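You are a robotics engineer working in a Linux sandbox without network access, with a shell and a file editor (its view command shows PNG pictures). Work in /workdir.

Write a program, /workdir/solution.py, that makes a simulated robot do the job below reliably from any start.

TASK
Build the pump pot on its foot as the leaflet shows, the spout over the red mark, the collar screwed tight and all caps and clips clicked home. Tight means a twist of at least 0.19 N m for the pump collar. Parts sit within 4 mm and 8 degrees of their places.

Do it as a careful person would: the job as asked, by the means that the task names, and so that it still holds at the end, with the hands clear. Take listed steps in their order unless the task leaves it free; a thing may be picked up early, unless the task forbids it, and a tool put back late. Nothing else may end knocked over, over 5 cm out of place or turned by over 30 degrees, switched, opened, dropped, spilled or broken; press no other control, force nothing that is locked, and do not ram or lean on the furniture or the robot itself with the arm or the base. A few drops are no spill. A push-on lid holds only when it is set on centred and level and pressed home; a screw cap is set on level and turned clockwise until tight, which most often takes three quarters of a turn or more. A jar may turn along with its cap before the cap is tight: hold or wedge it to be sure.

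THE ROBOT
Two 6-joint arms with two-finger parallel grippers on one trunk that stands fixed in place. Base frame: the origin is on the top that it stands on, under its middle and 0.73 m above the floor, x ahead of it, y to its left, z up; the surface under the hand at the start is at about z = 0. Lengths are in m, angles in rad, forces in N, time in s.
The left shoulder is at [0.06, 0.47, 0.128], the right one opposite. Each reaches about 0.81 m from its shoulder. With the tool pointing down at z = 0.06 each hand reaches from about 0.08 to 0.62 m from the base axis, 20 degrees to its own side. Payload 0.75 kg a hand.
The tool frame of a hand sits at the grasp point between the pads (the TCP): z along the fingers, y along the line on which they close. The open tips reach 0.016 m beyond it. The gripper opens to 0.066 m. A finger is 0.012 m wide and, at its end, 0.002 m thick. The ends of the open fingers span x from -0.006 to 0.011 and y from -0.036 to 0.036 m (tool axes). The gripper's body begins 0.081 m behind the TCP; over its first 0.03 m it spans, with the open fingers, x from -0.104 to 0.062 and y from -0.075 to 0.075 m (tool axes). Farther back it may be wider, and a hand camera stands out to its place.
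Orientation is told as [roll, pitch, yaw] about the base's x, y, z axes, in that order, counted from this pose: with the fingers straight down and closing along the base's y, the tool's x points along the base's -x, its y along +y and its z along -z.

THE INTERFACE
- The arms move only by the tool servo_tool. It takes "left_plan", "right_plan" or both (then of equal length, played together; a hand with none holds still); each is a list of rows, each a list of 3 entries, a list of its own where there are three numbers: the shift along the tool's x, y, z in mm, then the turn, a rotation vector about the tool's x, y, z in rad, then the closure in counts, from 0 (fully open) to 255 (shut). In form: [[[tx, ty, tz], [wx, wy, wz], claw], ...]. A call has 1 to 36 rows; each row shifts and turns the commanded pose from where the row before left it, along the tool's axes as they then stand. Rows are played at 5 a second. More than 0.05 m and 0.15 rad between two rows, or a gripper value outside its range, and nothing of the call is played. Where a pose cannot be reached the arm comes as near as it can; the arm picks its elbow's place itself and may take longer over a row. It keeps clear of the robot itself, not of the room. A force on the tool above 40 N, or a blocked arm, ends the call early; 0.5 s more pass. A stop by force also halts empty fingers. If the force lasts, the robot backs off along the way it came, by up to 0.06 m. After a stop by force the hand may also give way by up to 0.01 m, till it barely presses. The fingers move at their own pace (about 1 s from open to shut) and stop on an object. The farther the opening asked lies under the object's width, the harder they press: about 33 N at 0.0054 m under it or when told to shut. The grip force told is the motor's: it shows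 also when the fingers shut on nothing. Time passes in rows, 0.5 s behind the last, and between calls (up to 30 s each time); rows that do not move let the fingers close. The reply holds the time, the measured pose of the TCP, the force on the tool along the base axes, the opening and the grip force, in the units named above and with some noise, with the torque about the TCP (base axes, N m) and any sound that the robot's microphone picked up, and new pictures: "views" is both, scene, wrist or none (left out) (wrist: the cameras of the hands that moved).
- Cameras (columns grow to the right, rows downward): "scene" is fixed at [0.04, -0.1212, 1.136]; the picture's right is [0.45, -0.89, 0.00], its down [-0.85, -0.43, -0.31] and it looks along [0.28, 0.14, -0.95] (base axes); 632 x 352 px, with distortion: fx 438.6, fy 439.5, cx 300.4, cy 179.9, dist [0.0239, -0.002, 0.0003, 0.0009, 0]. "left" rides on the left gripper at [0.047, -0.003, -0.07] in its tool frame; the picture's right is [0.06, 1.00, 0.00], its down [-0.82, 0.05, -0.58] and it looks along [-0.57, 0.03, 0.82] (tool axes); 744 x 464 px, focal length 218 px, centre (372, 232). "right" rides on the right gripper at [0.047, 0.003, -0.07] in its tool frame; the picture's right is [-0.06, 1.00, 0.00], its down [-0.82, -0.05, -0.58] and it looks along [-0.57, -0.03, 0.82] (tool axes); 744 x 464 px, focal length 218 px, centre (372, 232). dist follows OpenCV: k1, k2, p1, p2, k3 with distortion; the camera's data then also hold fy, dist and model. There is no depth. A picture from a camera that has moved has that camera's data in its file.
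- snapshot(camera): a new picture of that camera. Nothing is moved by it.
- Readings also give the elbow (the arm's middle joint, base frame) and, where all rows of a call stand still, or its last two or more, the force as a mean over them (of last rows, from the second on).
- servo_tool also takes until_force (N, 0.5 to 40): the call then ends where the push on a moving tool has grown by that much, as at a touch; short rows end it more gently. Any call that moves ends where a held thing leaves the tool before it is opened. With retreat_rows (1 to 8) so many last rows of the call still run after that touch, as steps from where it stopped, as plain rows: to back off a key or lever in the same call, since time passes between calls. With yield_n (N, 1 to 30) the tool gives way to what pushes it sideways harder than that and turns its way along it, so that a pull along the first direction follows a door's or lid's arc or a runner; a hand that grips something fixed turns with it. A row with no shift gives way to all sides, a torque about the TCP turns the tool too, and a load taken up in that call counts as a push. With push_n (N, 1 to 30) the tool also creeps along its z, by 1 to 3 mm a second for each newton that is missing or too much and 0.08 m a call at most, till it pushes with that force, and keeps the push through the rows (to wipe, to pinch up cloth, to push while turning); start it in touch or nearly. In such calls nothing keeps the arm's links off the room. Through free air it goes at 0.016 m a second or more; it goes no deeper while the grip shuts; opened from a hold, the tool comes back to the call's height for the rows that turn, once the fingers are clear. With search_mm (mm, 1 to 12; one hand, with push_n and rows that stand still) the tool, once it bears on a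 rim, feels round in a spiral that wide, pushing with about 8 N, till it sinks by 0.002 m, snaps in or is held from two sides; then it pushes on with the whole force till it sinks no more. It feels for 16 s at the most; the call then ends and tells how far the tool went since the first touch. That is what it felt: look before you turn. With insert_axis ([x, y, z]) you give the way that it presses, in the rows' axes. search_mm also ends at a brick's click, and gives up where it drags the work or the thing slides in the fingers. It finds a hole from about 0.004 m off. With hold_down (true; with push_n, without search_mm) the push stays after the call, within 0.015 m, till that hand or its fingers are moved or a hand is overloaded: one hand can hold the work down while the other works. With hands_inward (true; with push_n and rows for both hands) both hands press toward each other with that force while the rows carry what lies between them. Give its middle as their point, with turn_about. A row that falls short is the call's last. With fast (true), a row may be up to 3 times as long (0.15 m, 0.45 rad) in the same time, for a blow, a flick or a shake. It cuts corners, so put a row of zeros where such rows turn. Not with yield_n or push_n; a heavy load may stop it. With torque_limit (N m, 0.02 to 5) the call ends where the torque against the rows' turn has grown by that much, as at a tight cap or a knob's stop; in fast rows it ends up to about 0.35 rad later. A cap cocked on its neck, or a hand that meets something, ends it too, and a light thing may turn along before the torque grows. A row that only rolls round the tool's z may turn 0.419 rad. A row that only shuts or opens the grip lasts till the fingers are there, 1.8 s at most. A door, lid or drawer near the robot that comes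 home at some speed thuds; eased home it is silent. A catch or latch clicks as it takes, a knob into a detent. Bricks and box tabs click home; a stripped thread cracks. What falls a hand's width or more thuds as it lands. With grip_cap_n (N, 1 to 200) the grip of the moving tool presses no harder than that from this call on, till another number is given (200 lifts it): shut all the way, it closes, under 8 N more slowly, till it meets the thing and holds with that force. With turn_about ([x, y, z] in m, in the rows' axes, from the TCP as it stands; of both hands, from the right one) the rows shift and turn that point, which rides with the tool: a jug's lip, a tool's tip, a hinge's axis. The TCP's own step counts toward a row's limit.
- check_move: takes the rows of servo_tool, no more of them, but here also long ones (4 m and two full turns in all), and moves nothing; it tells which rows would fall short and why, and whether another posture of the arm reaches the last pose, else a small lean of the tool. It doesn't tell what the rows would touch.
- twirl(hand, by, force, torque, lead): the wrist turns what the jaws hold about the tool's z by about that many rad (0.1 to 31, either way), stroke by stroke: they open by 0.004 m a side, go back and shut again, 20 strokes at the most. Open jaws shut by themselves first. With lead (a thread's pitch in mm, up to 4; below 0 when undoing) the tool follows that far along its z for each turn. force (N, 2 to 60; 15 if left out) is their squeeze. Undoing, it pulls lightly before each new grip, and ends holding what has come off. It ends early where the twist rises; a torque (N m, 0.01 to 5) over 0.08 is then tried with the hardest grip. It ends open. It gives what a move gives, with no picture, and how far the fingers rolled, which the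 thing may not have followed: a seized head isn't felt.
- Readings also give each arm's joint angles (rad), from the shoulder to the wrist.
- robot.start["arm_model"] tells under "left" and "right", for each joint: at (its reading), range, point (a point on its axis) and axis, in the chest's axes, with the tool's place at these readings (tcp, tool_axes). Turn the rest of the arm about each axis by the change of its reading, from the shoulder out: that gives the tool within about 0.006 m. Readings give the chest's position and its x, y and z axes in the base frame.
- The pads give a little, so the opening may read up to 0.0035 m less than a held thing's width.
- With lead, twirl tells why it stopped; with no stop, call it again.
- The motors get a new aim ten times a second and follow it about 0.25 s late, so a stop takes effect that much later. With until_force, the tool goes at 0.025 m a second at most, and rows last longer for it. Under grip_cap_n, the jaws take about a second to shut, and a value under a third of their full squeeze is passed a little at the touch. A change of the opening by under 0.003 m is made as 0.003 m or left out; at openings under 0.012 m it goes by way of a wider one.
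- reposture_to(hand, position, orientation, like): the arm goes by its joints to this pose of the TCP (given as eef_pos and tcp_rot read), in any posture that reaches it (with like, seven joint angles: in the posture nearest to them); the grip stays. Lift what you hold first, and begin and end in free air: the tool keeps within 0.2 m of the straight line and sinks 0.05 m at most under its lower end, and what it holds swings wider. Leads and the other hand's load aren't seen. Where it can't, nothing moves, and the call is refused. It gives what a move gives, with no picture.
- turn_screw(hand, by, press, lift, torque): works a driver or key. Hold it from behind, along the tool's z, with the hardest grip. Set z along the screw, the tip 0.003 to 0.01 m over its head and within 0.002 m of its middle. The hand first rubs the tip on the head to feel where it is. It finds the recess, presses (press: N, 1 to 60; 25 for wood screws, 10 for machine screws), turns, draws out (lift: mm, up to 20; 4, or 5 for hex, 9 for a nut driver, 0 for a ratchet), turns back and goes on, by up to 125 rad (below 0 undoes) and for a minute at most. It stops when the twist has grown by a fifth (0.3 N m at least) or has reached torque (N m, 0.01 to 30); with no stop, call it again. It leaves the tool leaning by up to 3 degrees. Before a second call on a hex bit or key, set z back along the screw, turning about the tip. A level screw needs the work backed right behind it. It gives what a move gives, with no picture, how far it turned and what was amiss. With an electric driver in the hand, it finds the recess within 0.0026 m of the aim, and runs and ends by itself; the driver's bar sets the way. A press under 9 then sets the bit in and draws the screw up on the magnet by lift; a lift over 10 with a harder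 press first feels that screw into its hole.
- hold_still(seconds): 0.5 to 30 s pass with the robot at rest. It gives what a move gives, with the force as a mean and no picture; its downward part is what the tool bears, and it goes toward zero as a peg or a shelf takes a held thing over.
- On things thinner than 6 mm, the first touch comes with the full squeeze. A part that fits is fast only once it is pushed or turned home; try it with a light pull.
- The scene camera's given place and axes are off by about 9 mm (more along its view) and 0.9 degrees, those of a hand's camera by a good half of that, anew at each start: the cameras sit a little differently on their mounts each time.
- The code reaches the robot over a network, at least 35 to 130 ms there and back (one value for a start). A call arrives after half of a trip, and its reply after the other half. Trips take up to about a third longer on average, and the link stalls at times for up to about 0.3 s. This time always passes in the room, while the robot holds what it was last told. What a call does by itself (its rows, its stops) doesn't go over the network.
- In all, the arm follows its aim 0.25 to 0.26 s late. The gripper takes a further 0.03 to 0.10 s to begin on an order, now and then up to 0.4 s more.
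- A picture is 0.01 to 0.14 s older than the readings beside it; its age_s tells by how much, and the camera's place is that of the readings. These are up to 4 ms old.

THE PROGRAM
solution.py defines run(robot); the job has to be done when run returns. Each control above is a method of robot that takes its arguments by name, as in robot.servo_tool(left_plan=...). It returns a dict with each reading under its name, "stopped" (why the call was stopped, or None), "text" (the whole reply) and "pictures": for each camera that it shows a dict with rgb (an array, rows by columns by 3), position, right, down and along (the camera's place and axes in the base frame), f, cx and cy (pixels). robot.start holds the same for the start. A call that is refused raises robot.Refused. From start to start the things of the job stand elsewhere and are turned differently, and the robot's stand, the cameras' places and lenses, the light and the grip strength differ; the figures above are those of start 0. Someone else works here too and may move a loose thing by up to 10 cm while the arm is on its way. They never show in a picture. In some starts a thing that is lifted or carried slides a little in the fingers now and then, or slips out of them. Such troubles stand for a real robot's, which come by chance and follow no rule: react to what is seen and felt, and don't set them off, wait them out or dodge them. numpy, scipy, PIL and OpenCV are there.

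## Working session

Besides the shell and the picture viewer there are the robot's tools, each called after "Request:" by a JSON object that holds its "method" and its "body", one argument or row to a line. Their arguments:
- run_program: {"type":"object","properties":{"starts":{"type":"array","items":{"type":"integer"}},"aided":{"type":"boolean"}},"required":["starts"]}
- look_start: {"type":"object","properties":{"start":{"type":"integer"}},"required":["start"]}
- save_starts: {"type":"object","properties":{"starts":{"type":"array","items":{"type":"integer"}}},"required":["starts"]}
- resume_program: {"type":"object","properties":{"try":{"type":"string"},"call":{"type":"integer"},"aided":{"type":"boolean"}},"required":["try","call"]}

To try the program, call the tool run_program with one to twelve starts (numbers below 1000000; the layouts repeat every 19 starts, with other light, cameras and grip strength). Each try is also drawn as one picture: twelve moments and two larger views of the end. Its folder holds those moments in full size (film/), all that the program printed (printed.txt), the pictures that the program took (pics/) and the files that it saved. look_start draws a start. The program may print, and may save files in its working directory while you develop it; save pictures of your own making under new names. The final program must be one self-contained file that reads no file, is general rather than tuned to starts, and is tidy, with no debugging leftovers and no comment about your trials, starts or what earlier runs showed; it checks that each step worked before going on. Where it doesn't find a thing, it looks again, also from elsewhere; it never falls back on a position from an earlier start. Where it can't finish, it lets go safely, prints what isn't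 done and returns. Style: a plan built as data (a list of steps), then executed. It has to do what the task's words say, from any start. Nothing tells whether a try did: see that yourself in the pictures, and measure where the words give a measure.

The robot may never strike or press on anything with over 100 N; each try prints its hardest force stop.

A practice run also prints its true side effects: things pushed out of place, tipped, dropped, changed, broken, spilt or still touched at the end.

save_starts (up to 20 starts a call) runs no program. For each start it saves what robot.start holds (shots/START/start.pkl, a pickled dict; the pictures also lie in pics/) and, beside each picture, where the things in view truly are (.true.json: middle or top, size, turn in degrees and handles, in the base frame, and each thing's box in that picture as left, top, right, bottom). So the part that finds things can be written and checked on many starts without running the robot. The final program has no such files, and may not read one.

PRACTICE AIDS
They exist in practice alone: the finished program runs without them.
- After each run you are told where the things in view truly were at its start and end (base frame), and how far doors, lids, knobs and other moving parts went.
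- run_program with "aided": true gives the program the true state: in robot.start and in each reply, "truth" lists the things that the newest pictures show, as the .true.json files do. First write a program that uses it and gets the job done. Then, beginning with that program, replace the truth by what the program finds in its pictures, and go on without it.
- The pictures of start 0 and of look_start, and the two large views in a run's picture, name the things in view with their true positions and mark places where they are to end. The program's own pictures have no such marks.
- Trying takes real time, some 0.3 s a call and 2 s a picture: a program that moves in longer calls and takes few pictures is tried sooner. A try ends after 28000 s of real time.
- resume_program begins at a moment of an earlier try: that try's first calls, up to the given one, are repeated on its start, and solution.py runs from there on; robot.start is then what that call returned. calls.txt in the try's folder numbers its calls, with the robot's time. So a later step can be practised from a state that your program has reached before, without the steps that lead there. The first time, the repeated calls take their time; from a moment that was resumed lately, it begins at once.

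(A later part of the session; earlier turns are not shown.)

```bash
cd /workdir; sed -n '901,930p' runs/041_start96/log.txt | cut -c1-200; cat src/s5_plan.py
```

```text
[1293 1611] ===== 20 measure shoulder
[1299 1622] fit shoulder  m0.59 c0.70 n722 moved [-0.1  0.2 -0.7]° [ 2.6  2.6 -0.4]mm mid [323.8  69.6 181.5] tilt 0.3 true [319.  70. 181.] 0 -81.0
[1299 1622] fit ? hand m0.50 c0.61 n360 moved [0.  0.  0.1]° [-0.1 -0.  -0.1]mm mid [303.1  66.2 169. ] tilt 0.3
[1299 1622] fit ? hand m0.50 c0.61 n360 moved [  0.    0.  -14.9]° [-0.1 -0.  -0.1]mm mid [303.1  66.2 169. ] tilt 0.3
[1299 1622] fit ? hand m0.26 c0.75 n328 moved [ 0.  -0.  -7.3]° [-0.2 -0.   0. ]mm mid [306.   58.6 169. ] tilt 0.3
[1299 1622] fit ? hand m0.21 c0.84 n309 moved [-0.  -0.   2.3]° [-0.   0.1  0.1]mm mid [312.4  52.1 169.1] tilt 0.3
[1299 1622] fit ? hand m0.27 c0.63 n273 moved [-0.   0.  13.7]° [ 0.1 -0.  -0.1]mm mid [321.3  48.7 168.9] tilt 0.3
[1299 1622] fit ? hand m0.27 c0.61 n267 moved [-0.   0.  -0.7]° [ 0.  -0.  -0.1]mm mid [321.5  48.8 168.8] tilt 0.3
[1299 1622] fit ? hand m0.33 c0.45 n216 moved [-0. -0.  1.]° [-0.2 -0.   0.3]mm mid [327.6  49.2 169.2] tilt 0.3
[1299 1622] fit ? hand m0.34 c0.51 n227 moved [-0.  -0.  -8.9]° [0. 0. 0.]mm mid [329.4  49.5 168.9] tilt 0.3
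[1299 1622] fit ? hand m0.24 c0.84 n240 moved [0.  0.  5.2]° [ 0.2 -0.1  0. ]mm mid [338.5  54.6 168.9] tilt 0.3
[1299 1622] fit ? hand m0.21 c0.86 n247 moved [-0.   0.  -5.2]° [0.  0.1 0.1]mm mid [339.7  56.  169. ] tilt 0.3
[1299 1622] fit ? hand m0.33 c0.75 n249 moved [-0.   0.   7.8]° [0.3 0.  0.1]mm mid [344.3  64.7 169. ] tilt 0.3
[1299 1622] fit ? hand m0.54 c0.71 n243 moved [ 0.  -0.  14.8]° [-0.1 -0.1 -0.1]mm mid [344.3  73.1 168.9] tilt 0.3
[1299 1622] fit ? hand m0.54 c0.71 n243 moved [ 0.  -0.  -0.2]° [-0.1 -0.1 -0.1]mm mid [344.3  73.1 168.9] tilt 0.3
[1299 1622] fit ? hand m0.47 c0.74 n235 moved [ -0.    0.  -10.7]° [-0.1  0.3  0. ]mm mid [344.3  74.8 169. ] tilt 0.3
[1299 1622] fit ? hand m0.28 c0.83 n238 moved [ 0.  0. -5.]° [-0.1 -0.1 -0.1]mm mid [340.9  81.6 168.9] tilt 0.3
[1299 1622] fit ? hand m0.21 c0.85 n244 moved [-0.   0.  -0.6]° [0.2 0.2 0.1]mm mid [336.3  86.5 169.2] tilt 0.3
[1299 1622] fit ? hand m0.25 c0.75 n238 moved [-0.   0.   4.8]° [0.2 0.1 0.1]mm mid [329.5  89.6 169.2] tilt 0.3
[1299 1622] fit ? hand m0.38 c0.56 n232 moved [-0.   0.  13.2]° [0.3 0.2 0.1]mm mid [321.2  90.2 169.2] tilt 0.3
[1299 1622] fit ? hand m0.37 c0.56 n232 moved [-0.   0.  -1.8]° [0.2 0.2 0.1]mm mid [321.2  90.2 169.2] tilt 0.3
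[1299 1622] fit ? hand m0.29 c0.56 n264 moved [-0.  -0.  -7.6]° [-0.  0. -0.]mm mid [317.6  89.7 169.1] tilt 0.3
[1299 1622] fit ? hand m0.24 c0.71 n288 moved [-0.   0.  -7.3]° [0.1 0.1 0.2]mm mid [312.6  87.3 169.3] tilt 0.3
[1299 1622] fit ? hand m0.21 c0.86 n308 moved [ 0.  -0.  -8.7]° [-0.  -0.2 -0. ]mm mid [308.5  84.2 169.1] tilt 0.3
[1299 1622] fit ? hand m0.29 c0.73 n358 moved [0.  0.  8.3]° [ 0.2 -0.1 -0. ]mm mid [303.3  73.8 169.1] tilt 0.3
[1299 1622] fit ? hand m0.50 c0.61 n360 moved [ 0. -0. 15.]° [-0.1 -0.  -0.1]mm mid [303.1  66.2 169. ] tilt 0.3
[1299 1622] fit shoulder  m0.54 c0.68 n339 moved [-0.3  1.   0.5]° [ 0.3 -0.6  0.1]mm mid [323.9  69.5 182. ] tilt 1.2 true [319.  70. 181.] 0 -81.0
[1299 1622] fit shoulder  m0.62 c0.63 n362 moved [0.4 0.4 0. ]° [ 0.  -0.2  0. ]mm mid [323.6  69.9 181.9] tilt 0.4 true [319.  70. 181.] 0 -81.0
[1299 1622] == checkpoint 20 TRUE [319.  69. 243.]
[1299 1622] ===== 21 fit handle


# ---------------------------------------------------------------- where things are, and ways between them

BACK_OFF = 0.055        # how far behind a grasp the hand comes in from and goes back to
RISE = 0.04             # from how high a part is set down on the table
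ROOMY = 0.016           # how much wider than a part the fingers come in
PALM_ROOM = 0.19        # how far the robot keeps a hand from the foot of its own arm
STROKE = 5              # the length of a stroke round the collar, in 24ths of a turn
MAST = Shape([(0, 0), (50, 0), (50, 50), (42, 62), (38, 105), (0, 105)],
             [box(-26, 26, -26, 26, 95, 96) + box(-260, -100, -60, 60, 699, 700)])
ARM_BASE = Shape([(0, 0), (105, 0), (105, 22), (75, 22), (75, 85), (62, 185), (0, 185)])
LEAFLET = Shape(blocks=[[(x, y, z) for x, z in ((8, 121), (8, 138), (159, 400), (210, 400), (210, 121)) for y in (-228, 228)],
                        box(-3, 10, -228, 228, 121, 138)])
ROOM = Shape(blocks=[box(205, 400, -1200, 1200, 0, 900), box(95, 210, -600, 560, 0, 80), box(-70, 210, -1200, -655, 0, 450),
                     box(-700, 0, -1200, -745, 0, 300), box(-195, -135, -750, -660, 0, 145),
                     box(-700, 210, 600, 1200, 0, 60), box(-260, 210, 620, 1200, 0, 260),
                     box(-700, 210, 760, 1200, 0, 450)])      # wall, cartons and the neighbours' things, from the shelf
UNSEEN = Shape(blocks=[box(-100, 900, -900, 900, 0, 150), box(-100, 900, 660, 900, 0, 450), box(-100, 900, -900, -660, 0, 450),
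                       [(x, y, z) for x, z in ((470, 140), (620, 400), (900, 400), (900, 140)) for y in (-300, 400)]])


@dataclass
class Hold:
    """A way to hold a part at one place."""
    arm: Arm
    grasp: np.ndarray       # the tool in the part's frame
    width: float
    cost: float
    alike: np.ndarray       # the part as the hand takes it, in the frame of the part as it lies
    room: float             # how much wider than the part the fingers come in


def opening_for(width, room):
    return min(width + room, FULL_OPEN)


def best_of(costs, count):
    """The indices of the lowest finite costs."""
    return [np.unravel_index(k, costs.shape) for k in costs.argsort(None)[:count] if np.isfinite(costs.flat[k])]


class Scene:
    def __init__(self, arms):
        self.arms = arms
        self.at = {}        # the pose of each thing that is known and in no hand
        self.held = {}      # arm: (name of the part, the tool in the part's frame)
        self.room = [(UNSEEN, shift())]
        self.pot = ["foot"]     # the parts that have been put together
        self.doubts = set()     # the things that may not be where they are thought to be
        self.slack = 0.0        # how much of the room that a hand is given round a grasp may be done without

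    def other(self, arm):
        return self.arms[arm is self.arms[0]]

    def things(self, but=()):
        return [(PARTS[name].shape, T) for name, T in self.at.items() if name not in but]

    def in_hands(self):
        return [(PARTS[name].shape, arm.tool() @ inv(grasp)) for arm, (name, grasp) in self.held.items()]

    def fixtures(self):
        bases = [(ARM_BASE, shift(*(arm.shoulder + arm.errors[8:11])[:2])) for arm in self.arms]
        return bases + [(MAST, shift())] + self.room

    def add_to_pot(self, name, T):
        self.at[name] = T
        self.pot += [name] * (name not in self.pot)

    def move_pot(self, motion):
        for name in self.pot:
            self.at[name] = motion @ self.at[name]

    def place_pot(self, name, T):
        """Moves the pot till one of its parts lies over T; the shoulder also turns it on its foot."""
        self.move_pot(shift(*(T - self.at[name])[:2, 3]))
        if name == "shoulder":
            axis, foot = shift(*T[:2, 3]), self.at["foot"]
            self.move_pot(axis @ turn(Z, yaw_of(inv(self.at[name]) @ T)) @ inv(axis))
            self.at["foot"] = foot

    def load(self, arm):
        """Balls in the tool's frame for the hand as it is, with what it holds."""
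        balls = hand_balls(arm.width)
        if arm in self.held:
            name, grasp = self.held[arm]
            points = apply(inv(grasp), PARTS[name].shape.points)
            balls = np.vstack([balls, np.c_[points, np.zeros(len(points))]])
        return balls

    def clearance(self, arm, q, in_hand, things=None, mind_other=True, most=0.03):
        """The gap between an arm and all else for each row of joint angles, as far as it is under most."""
        middles, radii = arm.balls(q, in_hand)
        gaps = np.minimum(middles[..., 2] - radii, most)
        gaps[:, :4] = most
        corner0, corner1 = middles.min((0, 1)), middles.max((0, 1))
        for shape, T in self.fixtures() + (self.things() if things is None else things):
            middle = apply(T, shape.middle)
            if norm(middle - np.clip(middle, corner0, corner1)) < shape.radius + most + 0.06:
                local = apply(inv(T), middles)
                near = np.maximum(shape.low - local, local - shape.high).max(-1) < radii + most
                near[:, :4] &= shape is not ARM_BASE
                gaps[near] = np.minimum(gaps[near], shape.distance(local[near]) - radii[np.nonzero(near)[1]])
        own = norm(middles[:, 10:, None] - middles[:, None, :3]).min(-1) - radii[10:] - 0.04
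        gaps[:, 10:] = np.minimum(gaps[:, 10:], own)
        palm = (arm.tool(q) @ (-0.013, 0, -0.074, 1))[:, :3] - arm.shoulder * [1, 1, 0.48]
        gaps[:, 0] = np.minimum(np.hypot(norm(palm[:, :2]), np.maximum(palm[:, 2], 0)) - PALM_ROOM, most)
        if mind_other:
            other = self.other(arm)
            centres, sizes = other.balls(other.q, self.load(other))
            near = norm(centres - np.clip(centres, corner0, corner1)) < sizes + most + 0.06
            for centre, size in zip(centres[near], sizes[near]):
                gaps = np.minimum(gaps, norm(middles - centre) - radii - size)
        return gaps.min(1)

    def route(self, arm, goal, margin=0.02):
        """Waypoints from where the arm is to the goal that keep clear of everything: ways grow from both ends."""
        in_hand = self.load(arm)
        ends = np.array([arm.q, goal])
        end_gaps, end_tools, care = self.clearance(arm, ends, in_hand), arm.tool(ends), 1.0

        def has_room(qs):
            away = norm(arm.tool(qs)[:, None, :3, 3] - end_tools[:, :3, 3])
            needed = np.minimum((end_gaps - 0.002 + 0.15 * care * away).min(1), margin * (0.4 + 0.6 * care))
            return self.clearance(arm, qs, in_hand) > needed

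        def is_clear(a, b):
            path = np.linspace(a, b, int(abs(a - b) @ [3, 3, 2, 1, 1, 1] / 0.15) + 3)
            return all(has_room(path[k::3]).all() for k in range(3))

        if is_clear(*ends):
            return [goal]
        ways = [[arm.q]], [[goal]]
        for attempt in range(500):
            wild, care = min(attempt / 40, 1.0), np.clip(1.5 - attempt / 120, 0.1, 1)
            own, others = ways[::1 if attempt % 2 else -1]
            way = own[int(len(own) * RANDOM.uniform() ** 0.6)]
            T = arm.tool(way[-1])
            moves = (UP * RANDOM.uniform(0, 0.12, (12, 1)) + RANDOM.normal(0, 0.05 * wild, (12, 3))
                     + unit((arm.shoulder - T[:3, 3]) * [1, 1, 0]) * RANDOM.uniform(0, 0.1 * wild, (12, 1)))
            vias = arm.joints(np.array([shift(*move) @ T for move in moves * RANDOM.uniform(0.3, 1.2)]))
            if RANDOM.uniform() < 0.4 * wild:
                toward = arm.home if RANDOM.uniform() < 0.5 else others[0][0]
                vias = way[-1] + (toward - way[-1]) * RANDOM.uniform(0, 1, (12, 6)) * RANDOM.uniform(0.2, 1)
            vias = vias[np.isfinite(vias).all(1)]
            via = next((via for via in vias[has_room(vias)][:2] if is_clear(way[-1], via)), None) if len(vias) else None
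            if via is None:
                continue
            own.append(way + [via])
            for other in sorted(others, key=lambda other: norm(other[-1] - via))[:2]:
                if is_clear(via, other[-1]):
                    path = (own[-1] + other[::-1])[::1 if attempt % 2 else -1]
                    for k in range(len(path) - 2, 0, -1):
                        if is_clear(path[k - 1], path[k + 1]):
                            del path[k]
                    return path[1:]
        raise NoWay(f"the {arm.side} arm has no free way")

    def way_out(self, arm):
        """Where the hand has most room to go with what it has just picked up: straight up, or back as it came."""
        T, back = arm.tool(), -arm.tool()[:3, 2]
        moves = [unit(UP + back * share) * 0.035 for share in (0, 1, 4)]
        qs = [arm.joints(np.array([shift(*move * share) @ T for share in (0.4, 0.7, 1)])) for move in moves]
        gaps = [-1 if np.isnan(q).any() else self.clearance(arm, q, self.load(arm), most=0.015).sum() for q in qs]
        return shift(*moves[np.argmax(gaps)]) @ T

    def go(self, arm, q):
        arm.travel(self.route(arm, q), 0.7 if arm in self.held else 1.0)
        if arm.adrift:
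            arm.regain()

    def park(self, arm):
        if abs(arm.q - arm.home)[:3].max() > 0.1:
            self.go(arm, arm.home)

    def rate(self, arm, tools, width, way, things, slack=0.0):
        """The cost of each tool pose, with the ways from it back along the fingers and by the given shift."""
        flat = tools.reshape(-1, 4, 4)
        qs = arm.joints(np.array([flat, flat @ shift(z=-BACK_OFF), shift(*way) @ flat, flat @ shift(z=-0.02),
                                  shift(z=way[2] / 2) @ flat]))
        q = qs[0]
        spare = np.minimum(qs - JOINT_LOW, JOINT_HIGH - qs)
        strain = (3 * np.exp(-(qs[..., 4] / 0.3) ** 2) + 5 * np.exp(-spare[..., 2] / 0.17)
                  + 4 * np.exp(-spare.min(-1) / 0.05)).max(0)
        cost = strain + 0.15 * q[:, 3] ** 2 + 0.04 * q[:, 5] ** 2 + 5 * np.maximum(abs(qs - q).max((0, 2)) - 0.6, 0)
        cost += sum(5 * (norm(q - barred) < 0.4) for barred in arm.barred)
        cost, gap = np.nan_to_num(cost, nan=np.inf), np.full(len(q), np.inf)
        for station in qs:
            live = np.isfinite(cost) & (gap > 0)
            if live.any():
                gap[live] = np.minimum(gap[live], self.clearance(arm, station[live], hand_balls(width), things, False,
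                                                                 0.012) + slack + self.slack)
        return np.where(gap > 0, cost + 0.004 / (abs(gap) + 0.002), np.inf).reshape(tools.shape[:-2])

    def rate_grasps(self, arm, name, T, way, room, alike=np.eye(4)):
        """The cost of each grasp of a part at T, with the fingers that much wider than the part."""
        part = PARTS[name]
        costs = np.empty(part.grasps.shape[:2])
        things = self.things([name]) + [(part.shape, T)]
        for width in np.unique(part.widths):
            kinds = part.widths == width
            costs[kinds] = self.rate(arm, T @ alike @ part.grasps[kinds], opening_for(width, room), way, things)
        return costs + 0.6 * part.slants[:, None] ** 2

    def best_hold(self, name, arm, taking, setting=np.zeros((1, 1)), alike=np.eye(4), room=ROOMY):
        """The cheapest grasp that does at both ends, by their costs."""
        part = PARTS[name]
        total = taking + (setting if part.keyed else setting.min(1, keepdims=True))
        kind, spin = np.unravel_index(total.argmin(), total.shape)
        return Hold(arm, part.grasps[kind, spin], part.widths[kind], total[kind, spin], alike, room)

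    def turned_to_suit(self, arm, goal, way):
        """The goal of the held part, turned about its axis as suits the arm best."""
        name, grasp = self.held[arm]
        part = PARTS[name]
        goals = goal @ turn(Z, np.arange(1 if part.keyed else part.spins) * 2 * np.pi / part.spins)
        costs = self.rate(arm, goals @ grasp, opening_for(arm.width, 0.006), way, self.things(), 0.003)
        if not np.isfinite(costs.min()):
            raise NoRoom(f"the hand has no room to set the {name} down")
        moves = np.array([untwist(inv(arm.tool()) @ T) for T in goals @ grasp])
        return goals[(costs + 20 * norm(moves[:, :3]) * (norm((arm.tool() @ inv(grasp) - goal)[:2, 3]) < 0.02)).argmin()]

    def lying_on(self, name):
        """The loose part, if any, that lies across this one."""
        shape = PARTS[name].shape
        for other, T in self.at.items():
            if other != name and other not in self.pot and PARTS[other].pinches and name not in self.pot:
                points = apply(T, PARTS[other].shape.wire(0.005))
                if T[:3, 2] @ UP < 0.9 and min(shape.distance(apply(inv(shift(z=z) @ self.at[name]), points)).min()
                                               for z in (0.005, 0.01, 0.02)) < 0:
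                    return other
        return None

    def screwing_holds(self):
        """A grasp on the tower, and one on the collar for the other hand from which it is free to make a stroke."""
        shoulder, collar = self.at["shoulder"], self.at["collar"]
        tower, part, pairs = PARTS["tower"], PARTS["collar"], []
        for arm in self.arms:
            helper = self.other(arm)
            holding = self.rate(helper, shoulder @ tower.grasps, FULL_OPEN, UP * 0, self.things())
            turning = self.rate_grasps(arm, "collar", collar, UP * 0.02, 0.006)
            turning = np.max([np.roll(turning, k, 1) for k in range(STROKE + 1)], 0)
            for kind, spin in best_of(turning, 12):
                grasps = part.grasps[kind, np.arange(spin, spin - STROKE - 1, -1)]
                qs = arm.joints(collar @ grasps)
                if not abs(np.diff(qs, axis=0)).max() < 0.8:
                    continue
                middles, radii = arm.balls(qs, hand_balls(FULL_OPEN))
                for index in best_of(holding, 30):
                    centres, sizes = helper.balls(helper.joints(shoulder @ tower.grasps[index]), hand_balls(FULL_OPEN))
                    gap = (norm(middles[:, :, None] - centres) - radii[:, None] - sizes).min()
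                    if gap > 0.004:
                        pairs.append((turning[kind, spin] + holding[index] + 0.02 / gap,
                                      Hold(helper, tower.grasps[index], tower.widths[0], 0, np.eye(4), ROOMY),
                                      Hold(arm, grasps[0], part.widths[0], 0, np.eye(4), ROOMY)))
        if not pairs:
            raise Trouble("the hands have no room to screw the collar on")
        return min(pairs, key=lambda pair: pair[0])[1:]

    def free_spots(self, name, rest, count):
        """Poses in which the part can be put on the table, with room round it, where both arms reach."""
        part = PARTS[name]
        spots = np.c_[RANDOM.uniform((0.12, -0.3), (0.42, 0.3), (600, 2)), np.full(600, 0.006)]
        angles = RANDOM.uniform(0, 2 * np.pi, 600)
        outline = apply(rest, part.shape.points[::len(part.shape.points) // 40 + 1])
        points = (outline @ turn(Z, -angles)[:, :3, :3] + spots[:, None]).reshape(-1, 3)
        room = np.full(len(points), 0.05)
        for shape, T in self.fixtures() + self.things([name]):
            near = norm(points - apply(T, shape.middle)) < shape.radius + 0.05
            room[near] = np.minimum(room[near], shape.distance(apply(inv(T), points[near])))
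            if shape.radius < part.shape.radius:
                room.reshape(600, -1)[norm(spots - T[:3, 3]) < norm(outline[:, :2]).max()] = 0
        room = room.reshape(600, -1).min(1)
        order = np.argsort(0.06 * abs(spots[:, 1]) - room + RANDOM.uniform(0, 0.02, 600))
        return [shift(*spots[k, :2]) @ turn(Z, angles[k]) @ rest for k in order if room[k] > 0.01][:count]

    def next_move(self, name, stages, goal=None, ways=None):
        """How to take a part, and where to set it down if it has no goal or no one grasp brings it there.

        The list of stages gathers the places that lead on to the goal: (place, costs of the grasps, further cost).
        """
        part, starts = PARTS[name], []
        for alike in (np.eye(4),) + part.alike:
            room = ROOMY + 2 * norm(apply(alike, UP * part.shape.high[2])[:2])
            starts += [(arm, alike, room, 40 * (room - ROOMY)
                        + self.rate_grasps(arm, name, self.at[name], UP * part.rise, room, alike)) for arm in self.arms]

        def best_of_stages(starts):
            return min(((hold.cost * (1 if stop is None else 0.5) + further, hold, stop)
                        for arm, alike, room, first in starts for stop, costs, further in stages
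                        for hold in [self.best_hold(name, arm, first, costs[arm], alike, room)]),
                       key=lambda move: move[0], default=(np.inf, None, None))

        if goal is not None and not stages:
            stages.append((None, {arm: self.rate_grasps(arm, name, goal, way, 0.008) + part.weak
                                  for arm, way in ways.items()}, 0))
        for good_enough in (4.5, 12, 1e9) if not part.tippy or self.slack > 0.005 else ():
            for rest in part.rests:
                for spot in self.free_spots(name, rest, 16) if best_of_stages(starts)[0] > good_enough else []:
                    there = {arm: self.rate_grasps(arm, name, spot, UP * RISE, ROOMY) for arm in self.arms}
                    onward = best_of_stages([(arm, np.eye(4), ROOMY, there[arm]) for arm in self.arms])[0]
                    if goal is None or np.isfinite(onward):
                        stages.append((spot, there, 1 + (0 if goal is None else onward)))
        cost, hold, stop = best_of_stages(starts)
        if np.isfinite(cost):
            return hold, stop
        self.slack += 0.002
        if self.slack > 0.005:
            raise Trouble(f"no hand can take the {name}")
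        stages.clear()
        return self.next_move(name, stages, goal, ways)
```

```bash
cd /workdir; sed -n '662,830p' runs/041_start109/log.txt | grep -v '   at \|fit check_home.* m0.[0-2]\|hand m0.[0-3]' | cut -c1-200 | head -120
```

```text
[794 970] ===== 15 fit spring
[794 970] next_move spring right w21 cost 2.6 pitch 45 stop None
[798 982] jaws right 37.4
[803 992] fit approach spring  m0.69 c0.90 n135 moved [-0.4 -0.8  0.1]° [-1.9 -0.7 -0.3]mm mid [ 321.  -365.4   13.3] tilt 0.8 true [ 324. -362.   14.] 0 -156.0
[803 992] review 
[807 995] settle [-1.4 -0.2  2.2] 0.9°
[808 996] fit approach spring  m0.68 c0.92 n166 moved [ 0.1 -0.1  0.1]° [ 0.1 -0.2 -0.2]mm mid [ 321.  -365.6   13.1] tilt 0.8 true [ 324. -362.   14.] 0 -156.0
[817 1004] settle [ 0.2 -0.  -1. ] 0.2°
[818 1005] jaws right 19.8
[823 1009] fit take spring hand m0.73 c0.89 n181 moved [ 0.1  2.7 -0.1]° [-0.5  0.1  1.7]mm mid [ 321.4 -367.4   60. ] tilt 2.1 true [ 324. -362.   61.] 1 -157.0
[828 1020] fit sight spring hand m0.67 c0.88 n178 moved [ 0.9 -1.9 -0.4]° [-1.  -0.5  0.9]mm mid [331.7  68.1 244.5] tilt 1.9 true [330.  70. 244.] 2 -1.0
[828 1020] fit sight shoulder  m0.65 c0.85 n313 moved [0.  0.1 0. ]° [-0.1 -0.8  0.9]mm mid [330.   64.8 183. ] tilt 0.1 true [331.  70. 181.] 0 -83.0
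[833 1024] settle [ 1.3 -1.3  2.2] 0.9°
[836 1026] fit sight spring hand m0.66 c0.88 n178 moved [ 0.4  0.1 -0.2]° [-0.3 -0.1  0.5]mm mid [332.7  64.9 245.6] tilt 1.1 true [331.  66. 246.] 1 -1.0
[836 1026] fit sight shoulder  m0.65 c0.86 n323 moved [-0.5  0.3  0. ]° [ 0.  -0.8  1.1]mm mid [330.1  64.8 183.2] tilt 0.6 true [331.  70. 181.] 0 -83.0
[840 1030] settle [-0.5 -0.3 -1.8] 0.2°
[847 1035] lower 4 [ 0.8 -1.1 12.1] F [4.5 6.6 7.6]
[850 1038] fit sight spring hand m0.65 c0.88 n178 moved [-0.2 -0.   0.1]° [ 0.1 -0.  -0.1]mm mid [331.   63.2 242.4] tilt 0.4 true [329.  65. 243.] 1 0.0
[850 1038] fit sight spring hand m0.65 c0.88 n178 moved [-0.2 -0.   0.2]° [ 0.1 -0.  -0.1]mm mid [331.   63.2 242.4] tilt 0.4 true [329.  65. 243.] 1 0.0
[850 1038] fit sight shoulder  m0.59 c0.88 n359 moved [-0.4  0.3  0.8]° [-0.3 -1.4  1.2]mm mid [329.8  64.2 183.3] tilt 0.5 true [331.  70. 181.] 0 -83.0
[856 1043] settle [-0.5  1.1 -0.6] 0.4°
[864 1049] lower 4 [-0.2 -1.1 11.6] F [-2.  -2.5  7.3]
[868 1052] settle [-0.2 -0.5 -0.4] 0.1°
[872 1055] lower 4 [ 2.4  1.9 12. ] F [2.5 2.3 9.7]
[877 1059] settle [ 1.   0.3 -0.7] 0.2°
[883 1064] lower 4 [ 0.7  1.6 12.1] F [1.2 2.2 8.3]
[886 1066] fit sight spring hand m0.64 c0.88 n178 moved [ 0.  -0.4 -0. ]° [ 0.1 -0.1 -0. ]mm mid [328.6  64.  242. ] tilt 0.5 true [327.  65. 242.] 1 0.0
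[886 1066] fit sight spring hand m0.73 c0.90 n175 moved [ 1.8  1.1 -2.4]° [-2.1  1.   2.8]mm mid [329.3  67.4 241.6] tilt 3.3 true [327.  65. 242.] 1 0.0
[886 1066] fit sight shoulder  m0.59 c0.86 n369 moved [-0.6  0.4 -0.4]° [0.4 0.7 0.1]mm mid [330.5  66.2 182.2] tilt 0.7 true [331.  70. 181.] 0 -83.0
[889 1069] settle [-0.4  0.6  1.1] 0.2°
[896 1075] lower 4 [-0.1 -0.9 12.4] F [0.5 0.5 6.9]
[902 1080] settle [-0.8 -0.4 -1.2] 0.4°
[906 1083] lower 4 [ 0.6  1.2 12.4] F [1.5 2.  7.4]
[908 1085] settle [ 0.8  0.2 -0.1] 0.2°
[913 1089] lower 4 [-0.8  0.2 12.1] F [ 0.7  2.4 10.4]
[916 1091] fit sight spring hand m0.72 c0.90 n175 moved [-0.1  0.1  0. ]° [-0.1  0.   0.1]mm mid [329.8  65.1 242.5] tilt 0.1 true [327.  63. 244.] 4 0.0
[916 1091] fit sight shoulder  m0.60 c0.88 n364 moved [-0.2  0.3  0.9]° [-0.2 -0.9  0.8]mm mid [329.9  64.6 182.9] tilt 0.3 true [331.  70. 181.] 0 -83.0
[920 1100] fit shoulder  m0.70 c0.82 n405 moved [-0.   0.1  0.1]° [-0.1  0.9 -0.5]mm mid [329.9  66.4 181.6] tilt 0.2 true [331.  70. 181.] 0 -83.0
[920 1100] fit spring hand m0.50 c0.82 n69 moved [-0.   4.9  0. ]° [3.3 0.1 5.4]mm mid [330.   66.  230.8] tilt 4.8 true [328.  62. 236.] 4 0.0
[924 1104] settle [ 0.8 -0.7 -0.2] 0.3°
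[935 1112] lower 4 [0.6 0.6 6.8] F [1.5 0.8 8.1]
[939 1121] jaws right 28.1
[942 1124] review 
[942 1124] fit check_home spring  m0.63 c0.83 n76 moved [ 0.2 -0.5 -0. ]° [-0.8  0.1  0.5]mm mid [328.9  64.6 203.5] tilt 0.5 true [333.  74. 221.] 55 -11.0
[942 1124] fit check_home spring  m0.72 c0.83 n74 moved [-2.3  2.5 -0. ]° [ 1.3  0.  -0.8]mm mid [331.   64.5 202.2] tilt 3.4 true [333.  74. 221.] 55 -11.0
[942 1124] fit check_home spring  m0.66 c0.85 n86 moved [-1.7  0.8  0. ]° [ 1.8 -0.4 -3. ]mm mid [331.4  64.1 208. ] tilt 1.9 true [333.  74. 221.] 55 -11.0
[942 1124] fit check_home spring  m0.68 c0.87 n99 moved [-4.6  1.7 -0. ]° [0.3 1.2 3.1]mm mid [330.   65.7 222.1] tilt 4.9 true [333.  74. 221.] 55 -11.0
[942 1124] fit check_home spring  m0.60 c0.87 n104 moved [ 1.7  1.4 -0. ]° [-0.1 -0.7 -4.6]mm mid [329.6  63.8 222.4] tilt 2.2 true [333.  74. 221.] 55 -11.0
[942 1124] fit check_home spring  m0.45 c0.85 n90 moved [-0.3 -9.1 -0.1]° [-1.4 -0.5 -1.9]mm mid [322.4  63.3 214.7] tilt 34.9 true [333.  74. 221.] 55 -11.0
[942 1124] fit check_home spring  m0.50 c0.89 n120 moved [ 2.1 -0.4  0.1]° [-0.4 -0.7  6.3]mm mid [325.7  59.2 223. ] tilt 27.7 true [333.  74. 221.] 55 -11.0
[942 1124] fit check_home spring  m0.66 c0.85 n87 moved [-9.5 -3.8 -0.2]° [-2.2 -1.  -5.8]mm mid [328.2  57.6 210.9] tilt 16.1 true [333.  74. 221.] 55 -11.0
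[942 1124] fit check_home spring  m0.45 c0.87 n99 moved [ 4.3 -1.5 -0.6]° [ 3.2 -3.7  1.2]mm mid [337.4  57.1 217.9] tilt 27.6 true [333.  74. 221.] 55 -11.0
[942 1124] fit check_home spring  m0.62 c0.80 n62 moved [-6.6  2.   0.7]° [0.5 1.1 4. ]mm mid [336.   66.2 220.6] tilt 29.2 true [333.  74. 221.] 55 -11.0
[942 1124] fit check_home spring  m0.60 c0.74 n43 moved [ 1.5 -1.3  0. ]° [-1.4  0.5 -3.8]mm mid [331.9  69.6 212.9] tilt 23.8 true [333.  74. 221.] 55 -11.0
[942 1124] fit check_home spring  m0.65 c0.87 n53 moved [ 4.3 -7.5  1.2]° [-0.4  0.4  3.4]mm mid [328.6  70.7 220.1] tilt 23.7 true [333.  74. 221.] 55 -11.0
[942 1124] fit check_home spring  m0.66 c0.88 n109 moved [-7.1  3.1 -0.9]° [ 1.8 -1.9  6.3]mm mid [326.8  66.2 223. ] tilt 28.8 true [333.  74. 221.] 55 -11.0
[945 1130] fit check_home spring  m0.63 c0.92 n172 moved [ 0.1  0.2 -0. ]° [ 0.2  1.4 -0.5]mm mid [329.8  65.9 202.5] tilt 0.2 true [333.  74. 221.] 55 -11.0
[945 1130] fit check_home spring  m0.65 c0.92 n170 moved [1.9 2.5 0. ]° [ 0.2  1.7 -0.3]mm mid [329.8  66.2 202.7] tilt 3.1 true [333.  74. 221.] 55 -11.0
[945 1130] fit check_home spring  m0.63 c0.93 n195 moved [2.8 5.9 0. ]° [ 0.   0.7 -2.3]mm mid [329.7  65.2 208.7] tilt 6.5 true [333.  74. 221.] 55 -11.0
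[945 1130] fit check_home spring  m0.50 c0.93 n228 moved [ 1.8 -0.9  0. ]° [ 0.  -0.   3.1]mm mid [329.7  64.5 222.1] tilt 2.0 true [333.  74. 221.] 55 -11.0
[945 1130] fit check_home spring  m0.49 c0.93 n239 moved [ 5.5 -0.1  0. ]° [-0.3 -1.8 -1.3]mm mid [329.4  62.7 225.7] tilt 5.5 true [333.  74. 221.] 55 -11.0
[945 1130] fit check_home spring  m0.44 c0.92 n185 moved [-6.9 -6.1 -1. ]° [ 0.1  1.2 -4.2]mm mid [323.9  65.1 212.4] tilt 32.0 true [333.  74. 221.] 55 -11.0
[945 1130] fit check_home spring  m0.48 c0.93 n242 moved [ 4.2 -2.8  0.1]° [0.5 1.5 6. ]mm mid [326.6  61.4 222.6] tilt 30.8 true [333.  74. 221.] 55 -11.0
[945 1130] fit check_home spring  m0.51 c0.92 n196 moved [-2.1  1.4  0.2]° [-1.8  1.3 -4.6]mm mid [328.5  59.9 212.1] tilt 23.9 true [333.  74. 221.] 55 -11.0
[945 1130] fit check_home spring  m0.46 c0.93 n193 moved [ 8.  -0.  -0.7]° [-1.9  0.1 -3.9]mm mid [332.4  61.  212.8] tilt 31.4 true [333.  74. 221.] 55 -11.0
[945 1130] fit check_home spring  m0.55 c0.94 n240 moved [-1.2  1.7  0.1]° [-0.7 -1.1  5.5]mm mid [334.8  64.  222.1] tilt 27.7 true [333.  74. 221.] 55 -11.0
[945 1130] fit check_home spring  m0.70 c0.92 n164 moved [-2.5 -1.9  0.4]° [-1.9 -1.  -5. ]mm mid [331.4  68.1 211.6] tilt 26.7 true [333.  74. 221.] 55 -11.0
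[945 1130] fit check_home spring  m0.67 c0.93 n204 moved [ 6.5  3.8 -0.4]° [ 2.5 -0.9 -6.9]mm mid [331.5  69.5 209.8] tilt 19.1 true [333.  74. 221.] 55 -11.0
[945 1130] fit check_home spring  m0.54 c0.93 n224 moved [-1.2 -0.2 -0.1]° [2.3 0.  5.1]mm mid [327.4  68.2 221.8] tilt 26.7 true [333.  74. 221.] 55 -11.0
[945 1130] == checkpoint 15 TRUE [333.  74. 221.]
[945 1130] ===== 16 fit push plate
[945 1130] next_move push plate right w30 cost 2.2 pitch 45 stop None
[948 1137] jaws right 46.1
[950 1141] MOVED push plate [0.561, -0.209, 0.014] [0.515, -0.264, 0.014]
[951 1142] fit approach push plate  m0.06 c0.09 n227 moved [ 0.   0.1 -0. ]° [ 1.7 -3.  -0. ]mm mid [ 561.4 -216.8   13.8] tilt 0.1 true [ 509. -272.   14.] 0 13.0
[951 1142] !! fit push plate: the push plate is not where it was
[962 1163] find push plate m0.63 c0.96 [ 507.1 -276.6   14.7] tilt 0 [0.509, -0.272, 0.014]
[962 1163] next_move push plate right w30 cost 2.1 pitch 45 stop None
[963 1165] jaws right 46.1
[966 1168] fit approach push plate  m0.70 c0.91 n226 moved [0.2 0.1 0. ]° [-0.4  0.3  0.3]mm mid [ 506.8 -276.2   15. ] tilt 0.1 true [ 509. -272.   14.] 0 13.0
[966 1168] review 
[974 1175] settle [ 0.9  1.7 -1. ] 0.8°
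[975 1176] fit approach push plate  m0.68 c0.89 n276 moved [0.1 0.1 0. ]° [ 0.2 -0.1  0.1]mm mid [ 507.  -276.3   15.1] tilt 0.2 true [ 509. -272.   14.] 0 13.0
[981 1181] settle [ 0.2  0.3 -1.2] 0.2°
[982 1182] jaws right 28.4
[987 1186] fit take push plate hand m0.66 c0.81 n307 moved [ 0.1 -0.1 -0. ]° [-0.6 -0.3 -0.5]mm mid [ 505.2 -277.8   56.2] tilt 1.5 true [ 507. -274.   55.] 1 13.0
[990 1195] fit sight push plate hand m0.67 c0.71 n307 moved [ 0.   0.2 -0. ]° [ 0.  -0.1  0.1]mm mid [333.2  65.  252.3] tilt 0.9 true [333.  69. 251.] 1 -26.0
[990 1195] fit sight shoulder  m0.69 c0.87 n268 moved [-0.2  0.1  0. ]° [0.6 0.4 1.1]mm mid [330.3  64.9 183.2] tilt 0.2 true [331.  70. 181.] 0 -83.0
[992 1197] fit sight push plate hand m0.67 c0.72 n306 moved [-0.1 -0.1  0. ]° [-0.   0.   0.1]mm mid [333.6  65.6 252.7] tilt 1.0 true [333.  69. 252.] 1 -26.0
[992 1197] fit sight shoulder  m0.71 c0.86 n264 moved [-0.1  0.1 -0. ]° [0.4 0.4 1. ]mm mid [330.1  64.9 183.1] tilt 0.2 true [331.  70. 181.] 0 -83.0
[998 1202] settle [ 2.7 -0.7  9.3] 1.3°
[1001 1204] lower 4 [ 1.7 -0.3 21.5] F [-1.8 -3.2  7. ]
[1003 1206] fit sight push plate hand m0.68 c0.73 n306 moved [-0.3 -0.4  0.1]° [-0.  -0.  -0.1]mm mid [331.1  64.  251.5] tilt 0.4 true [331.  67. 250.] 0 -25.0
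[1003 1206] fit sight shoulder  m0.70 c0.88 n258 moved [-0.  -0.3  0. ]° [-1.3  0.2  0.9]mm mid [328.3  64.7 183. ] tilt 0.3 true [329.  70. 181.] 0 -83.0
[1008 1211] settle [-1.1 -0.3  7.7] 0.8°
[1010 1212] lower 4 [-1.4 -0.7  8.1] F [ 1.3 -0.3 20.7]
[1016 1217] settle [-1.1 -1.3 -1.8] 0.5°
[1017 1218] lower 4 [ 0.5  1.2 10.7] F [1.9 1.7 8.8]
[1022 1222] settle [-1.3 -0.9 -3.1] 0.7°
[1023 1223] lower 4 [ 0.2 -0.1  8.9] F [0.6 1.2 7.3]
[1026 1225] fit sight push plate hand m0.45 c0.68 n282 moved [ -0.9 -27.    0.2]° [-2.7 -0.3 -0.3]mm mid [331.1  69.  241.8] tilt 25.6 true [330.  71. 241.] 35 -31.0
[1026 1225] fit sight push plate hand m0.60 c0.59 n302 moved [ 0.5 -1.7 -0.1]° [-0.8  0.  -1.8]mm mid [330.2  67.4 242. ] tilt 34.6 true [330.  71. 241.] 35 -31.0
[1026 1225] fit sight push plate hand m0.60 c0.59 n302 moved [  0.5 -13.1  -0.1]° [-0.8  0.  -1.8]mm mid [330.2  67.4 242. ] tilt 34.6 true [330.  71. 241.] 35 -31.0
[1026 1225] fit sight push plate hand m0.60 c0.59 n302 moved [  0.6 -24.6  -0.1]° [-0.8  0.  -1.8]mm mid [330.2  67.4 242. ] tilt 34.6 true [330.  71. 241.] 35 -31.0
[1026 1225] fit sight push plate hand m0.52 c0.66 n283 moved [ -1.5 -30.4   0.3]° [-1.9 -0.4 -0.8]mm mid [330.9  68.3 241.8] tilt 29.0 true [330.  71. 241.] 35 -31.0
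[1026 1225] fit sight push plate hand m0.43 c0.44 n216 moved [ 0.  30.1  0.1]° [-0.6 -0.  -0.9]mm mid [328.   62.4 242.4] tilt 54.5 true [330.  71. 241.] 35 -31.0
[1026 1225] fit sight push plate hand m0.43 c0.44 n216 moved [ 0.  18.7  0.1]° [-0.6  0.  -0.9]mm mid [328.   62.4 242.3] tilt 54.5 true [330.  71. 241.] 35 -31.0
```

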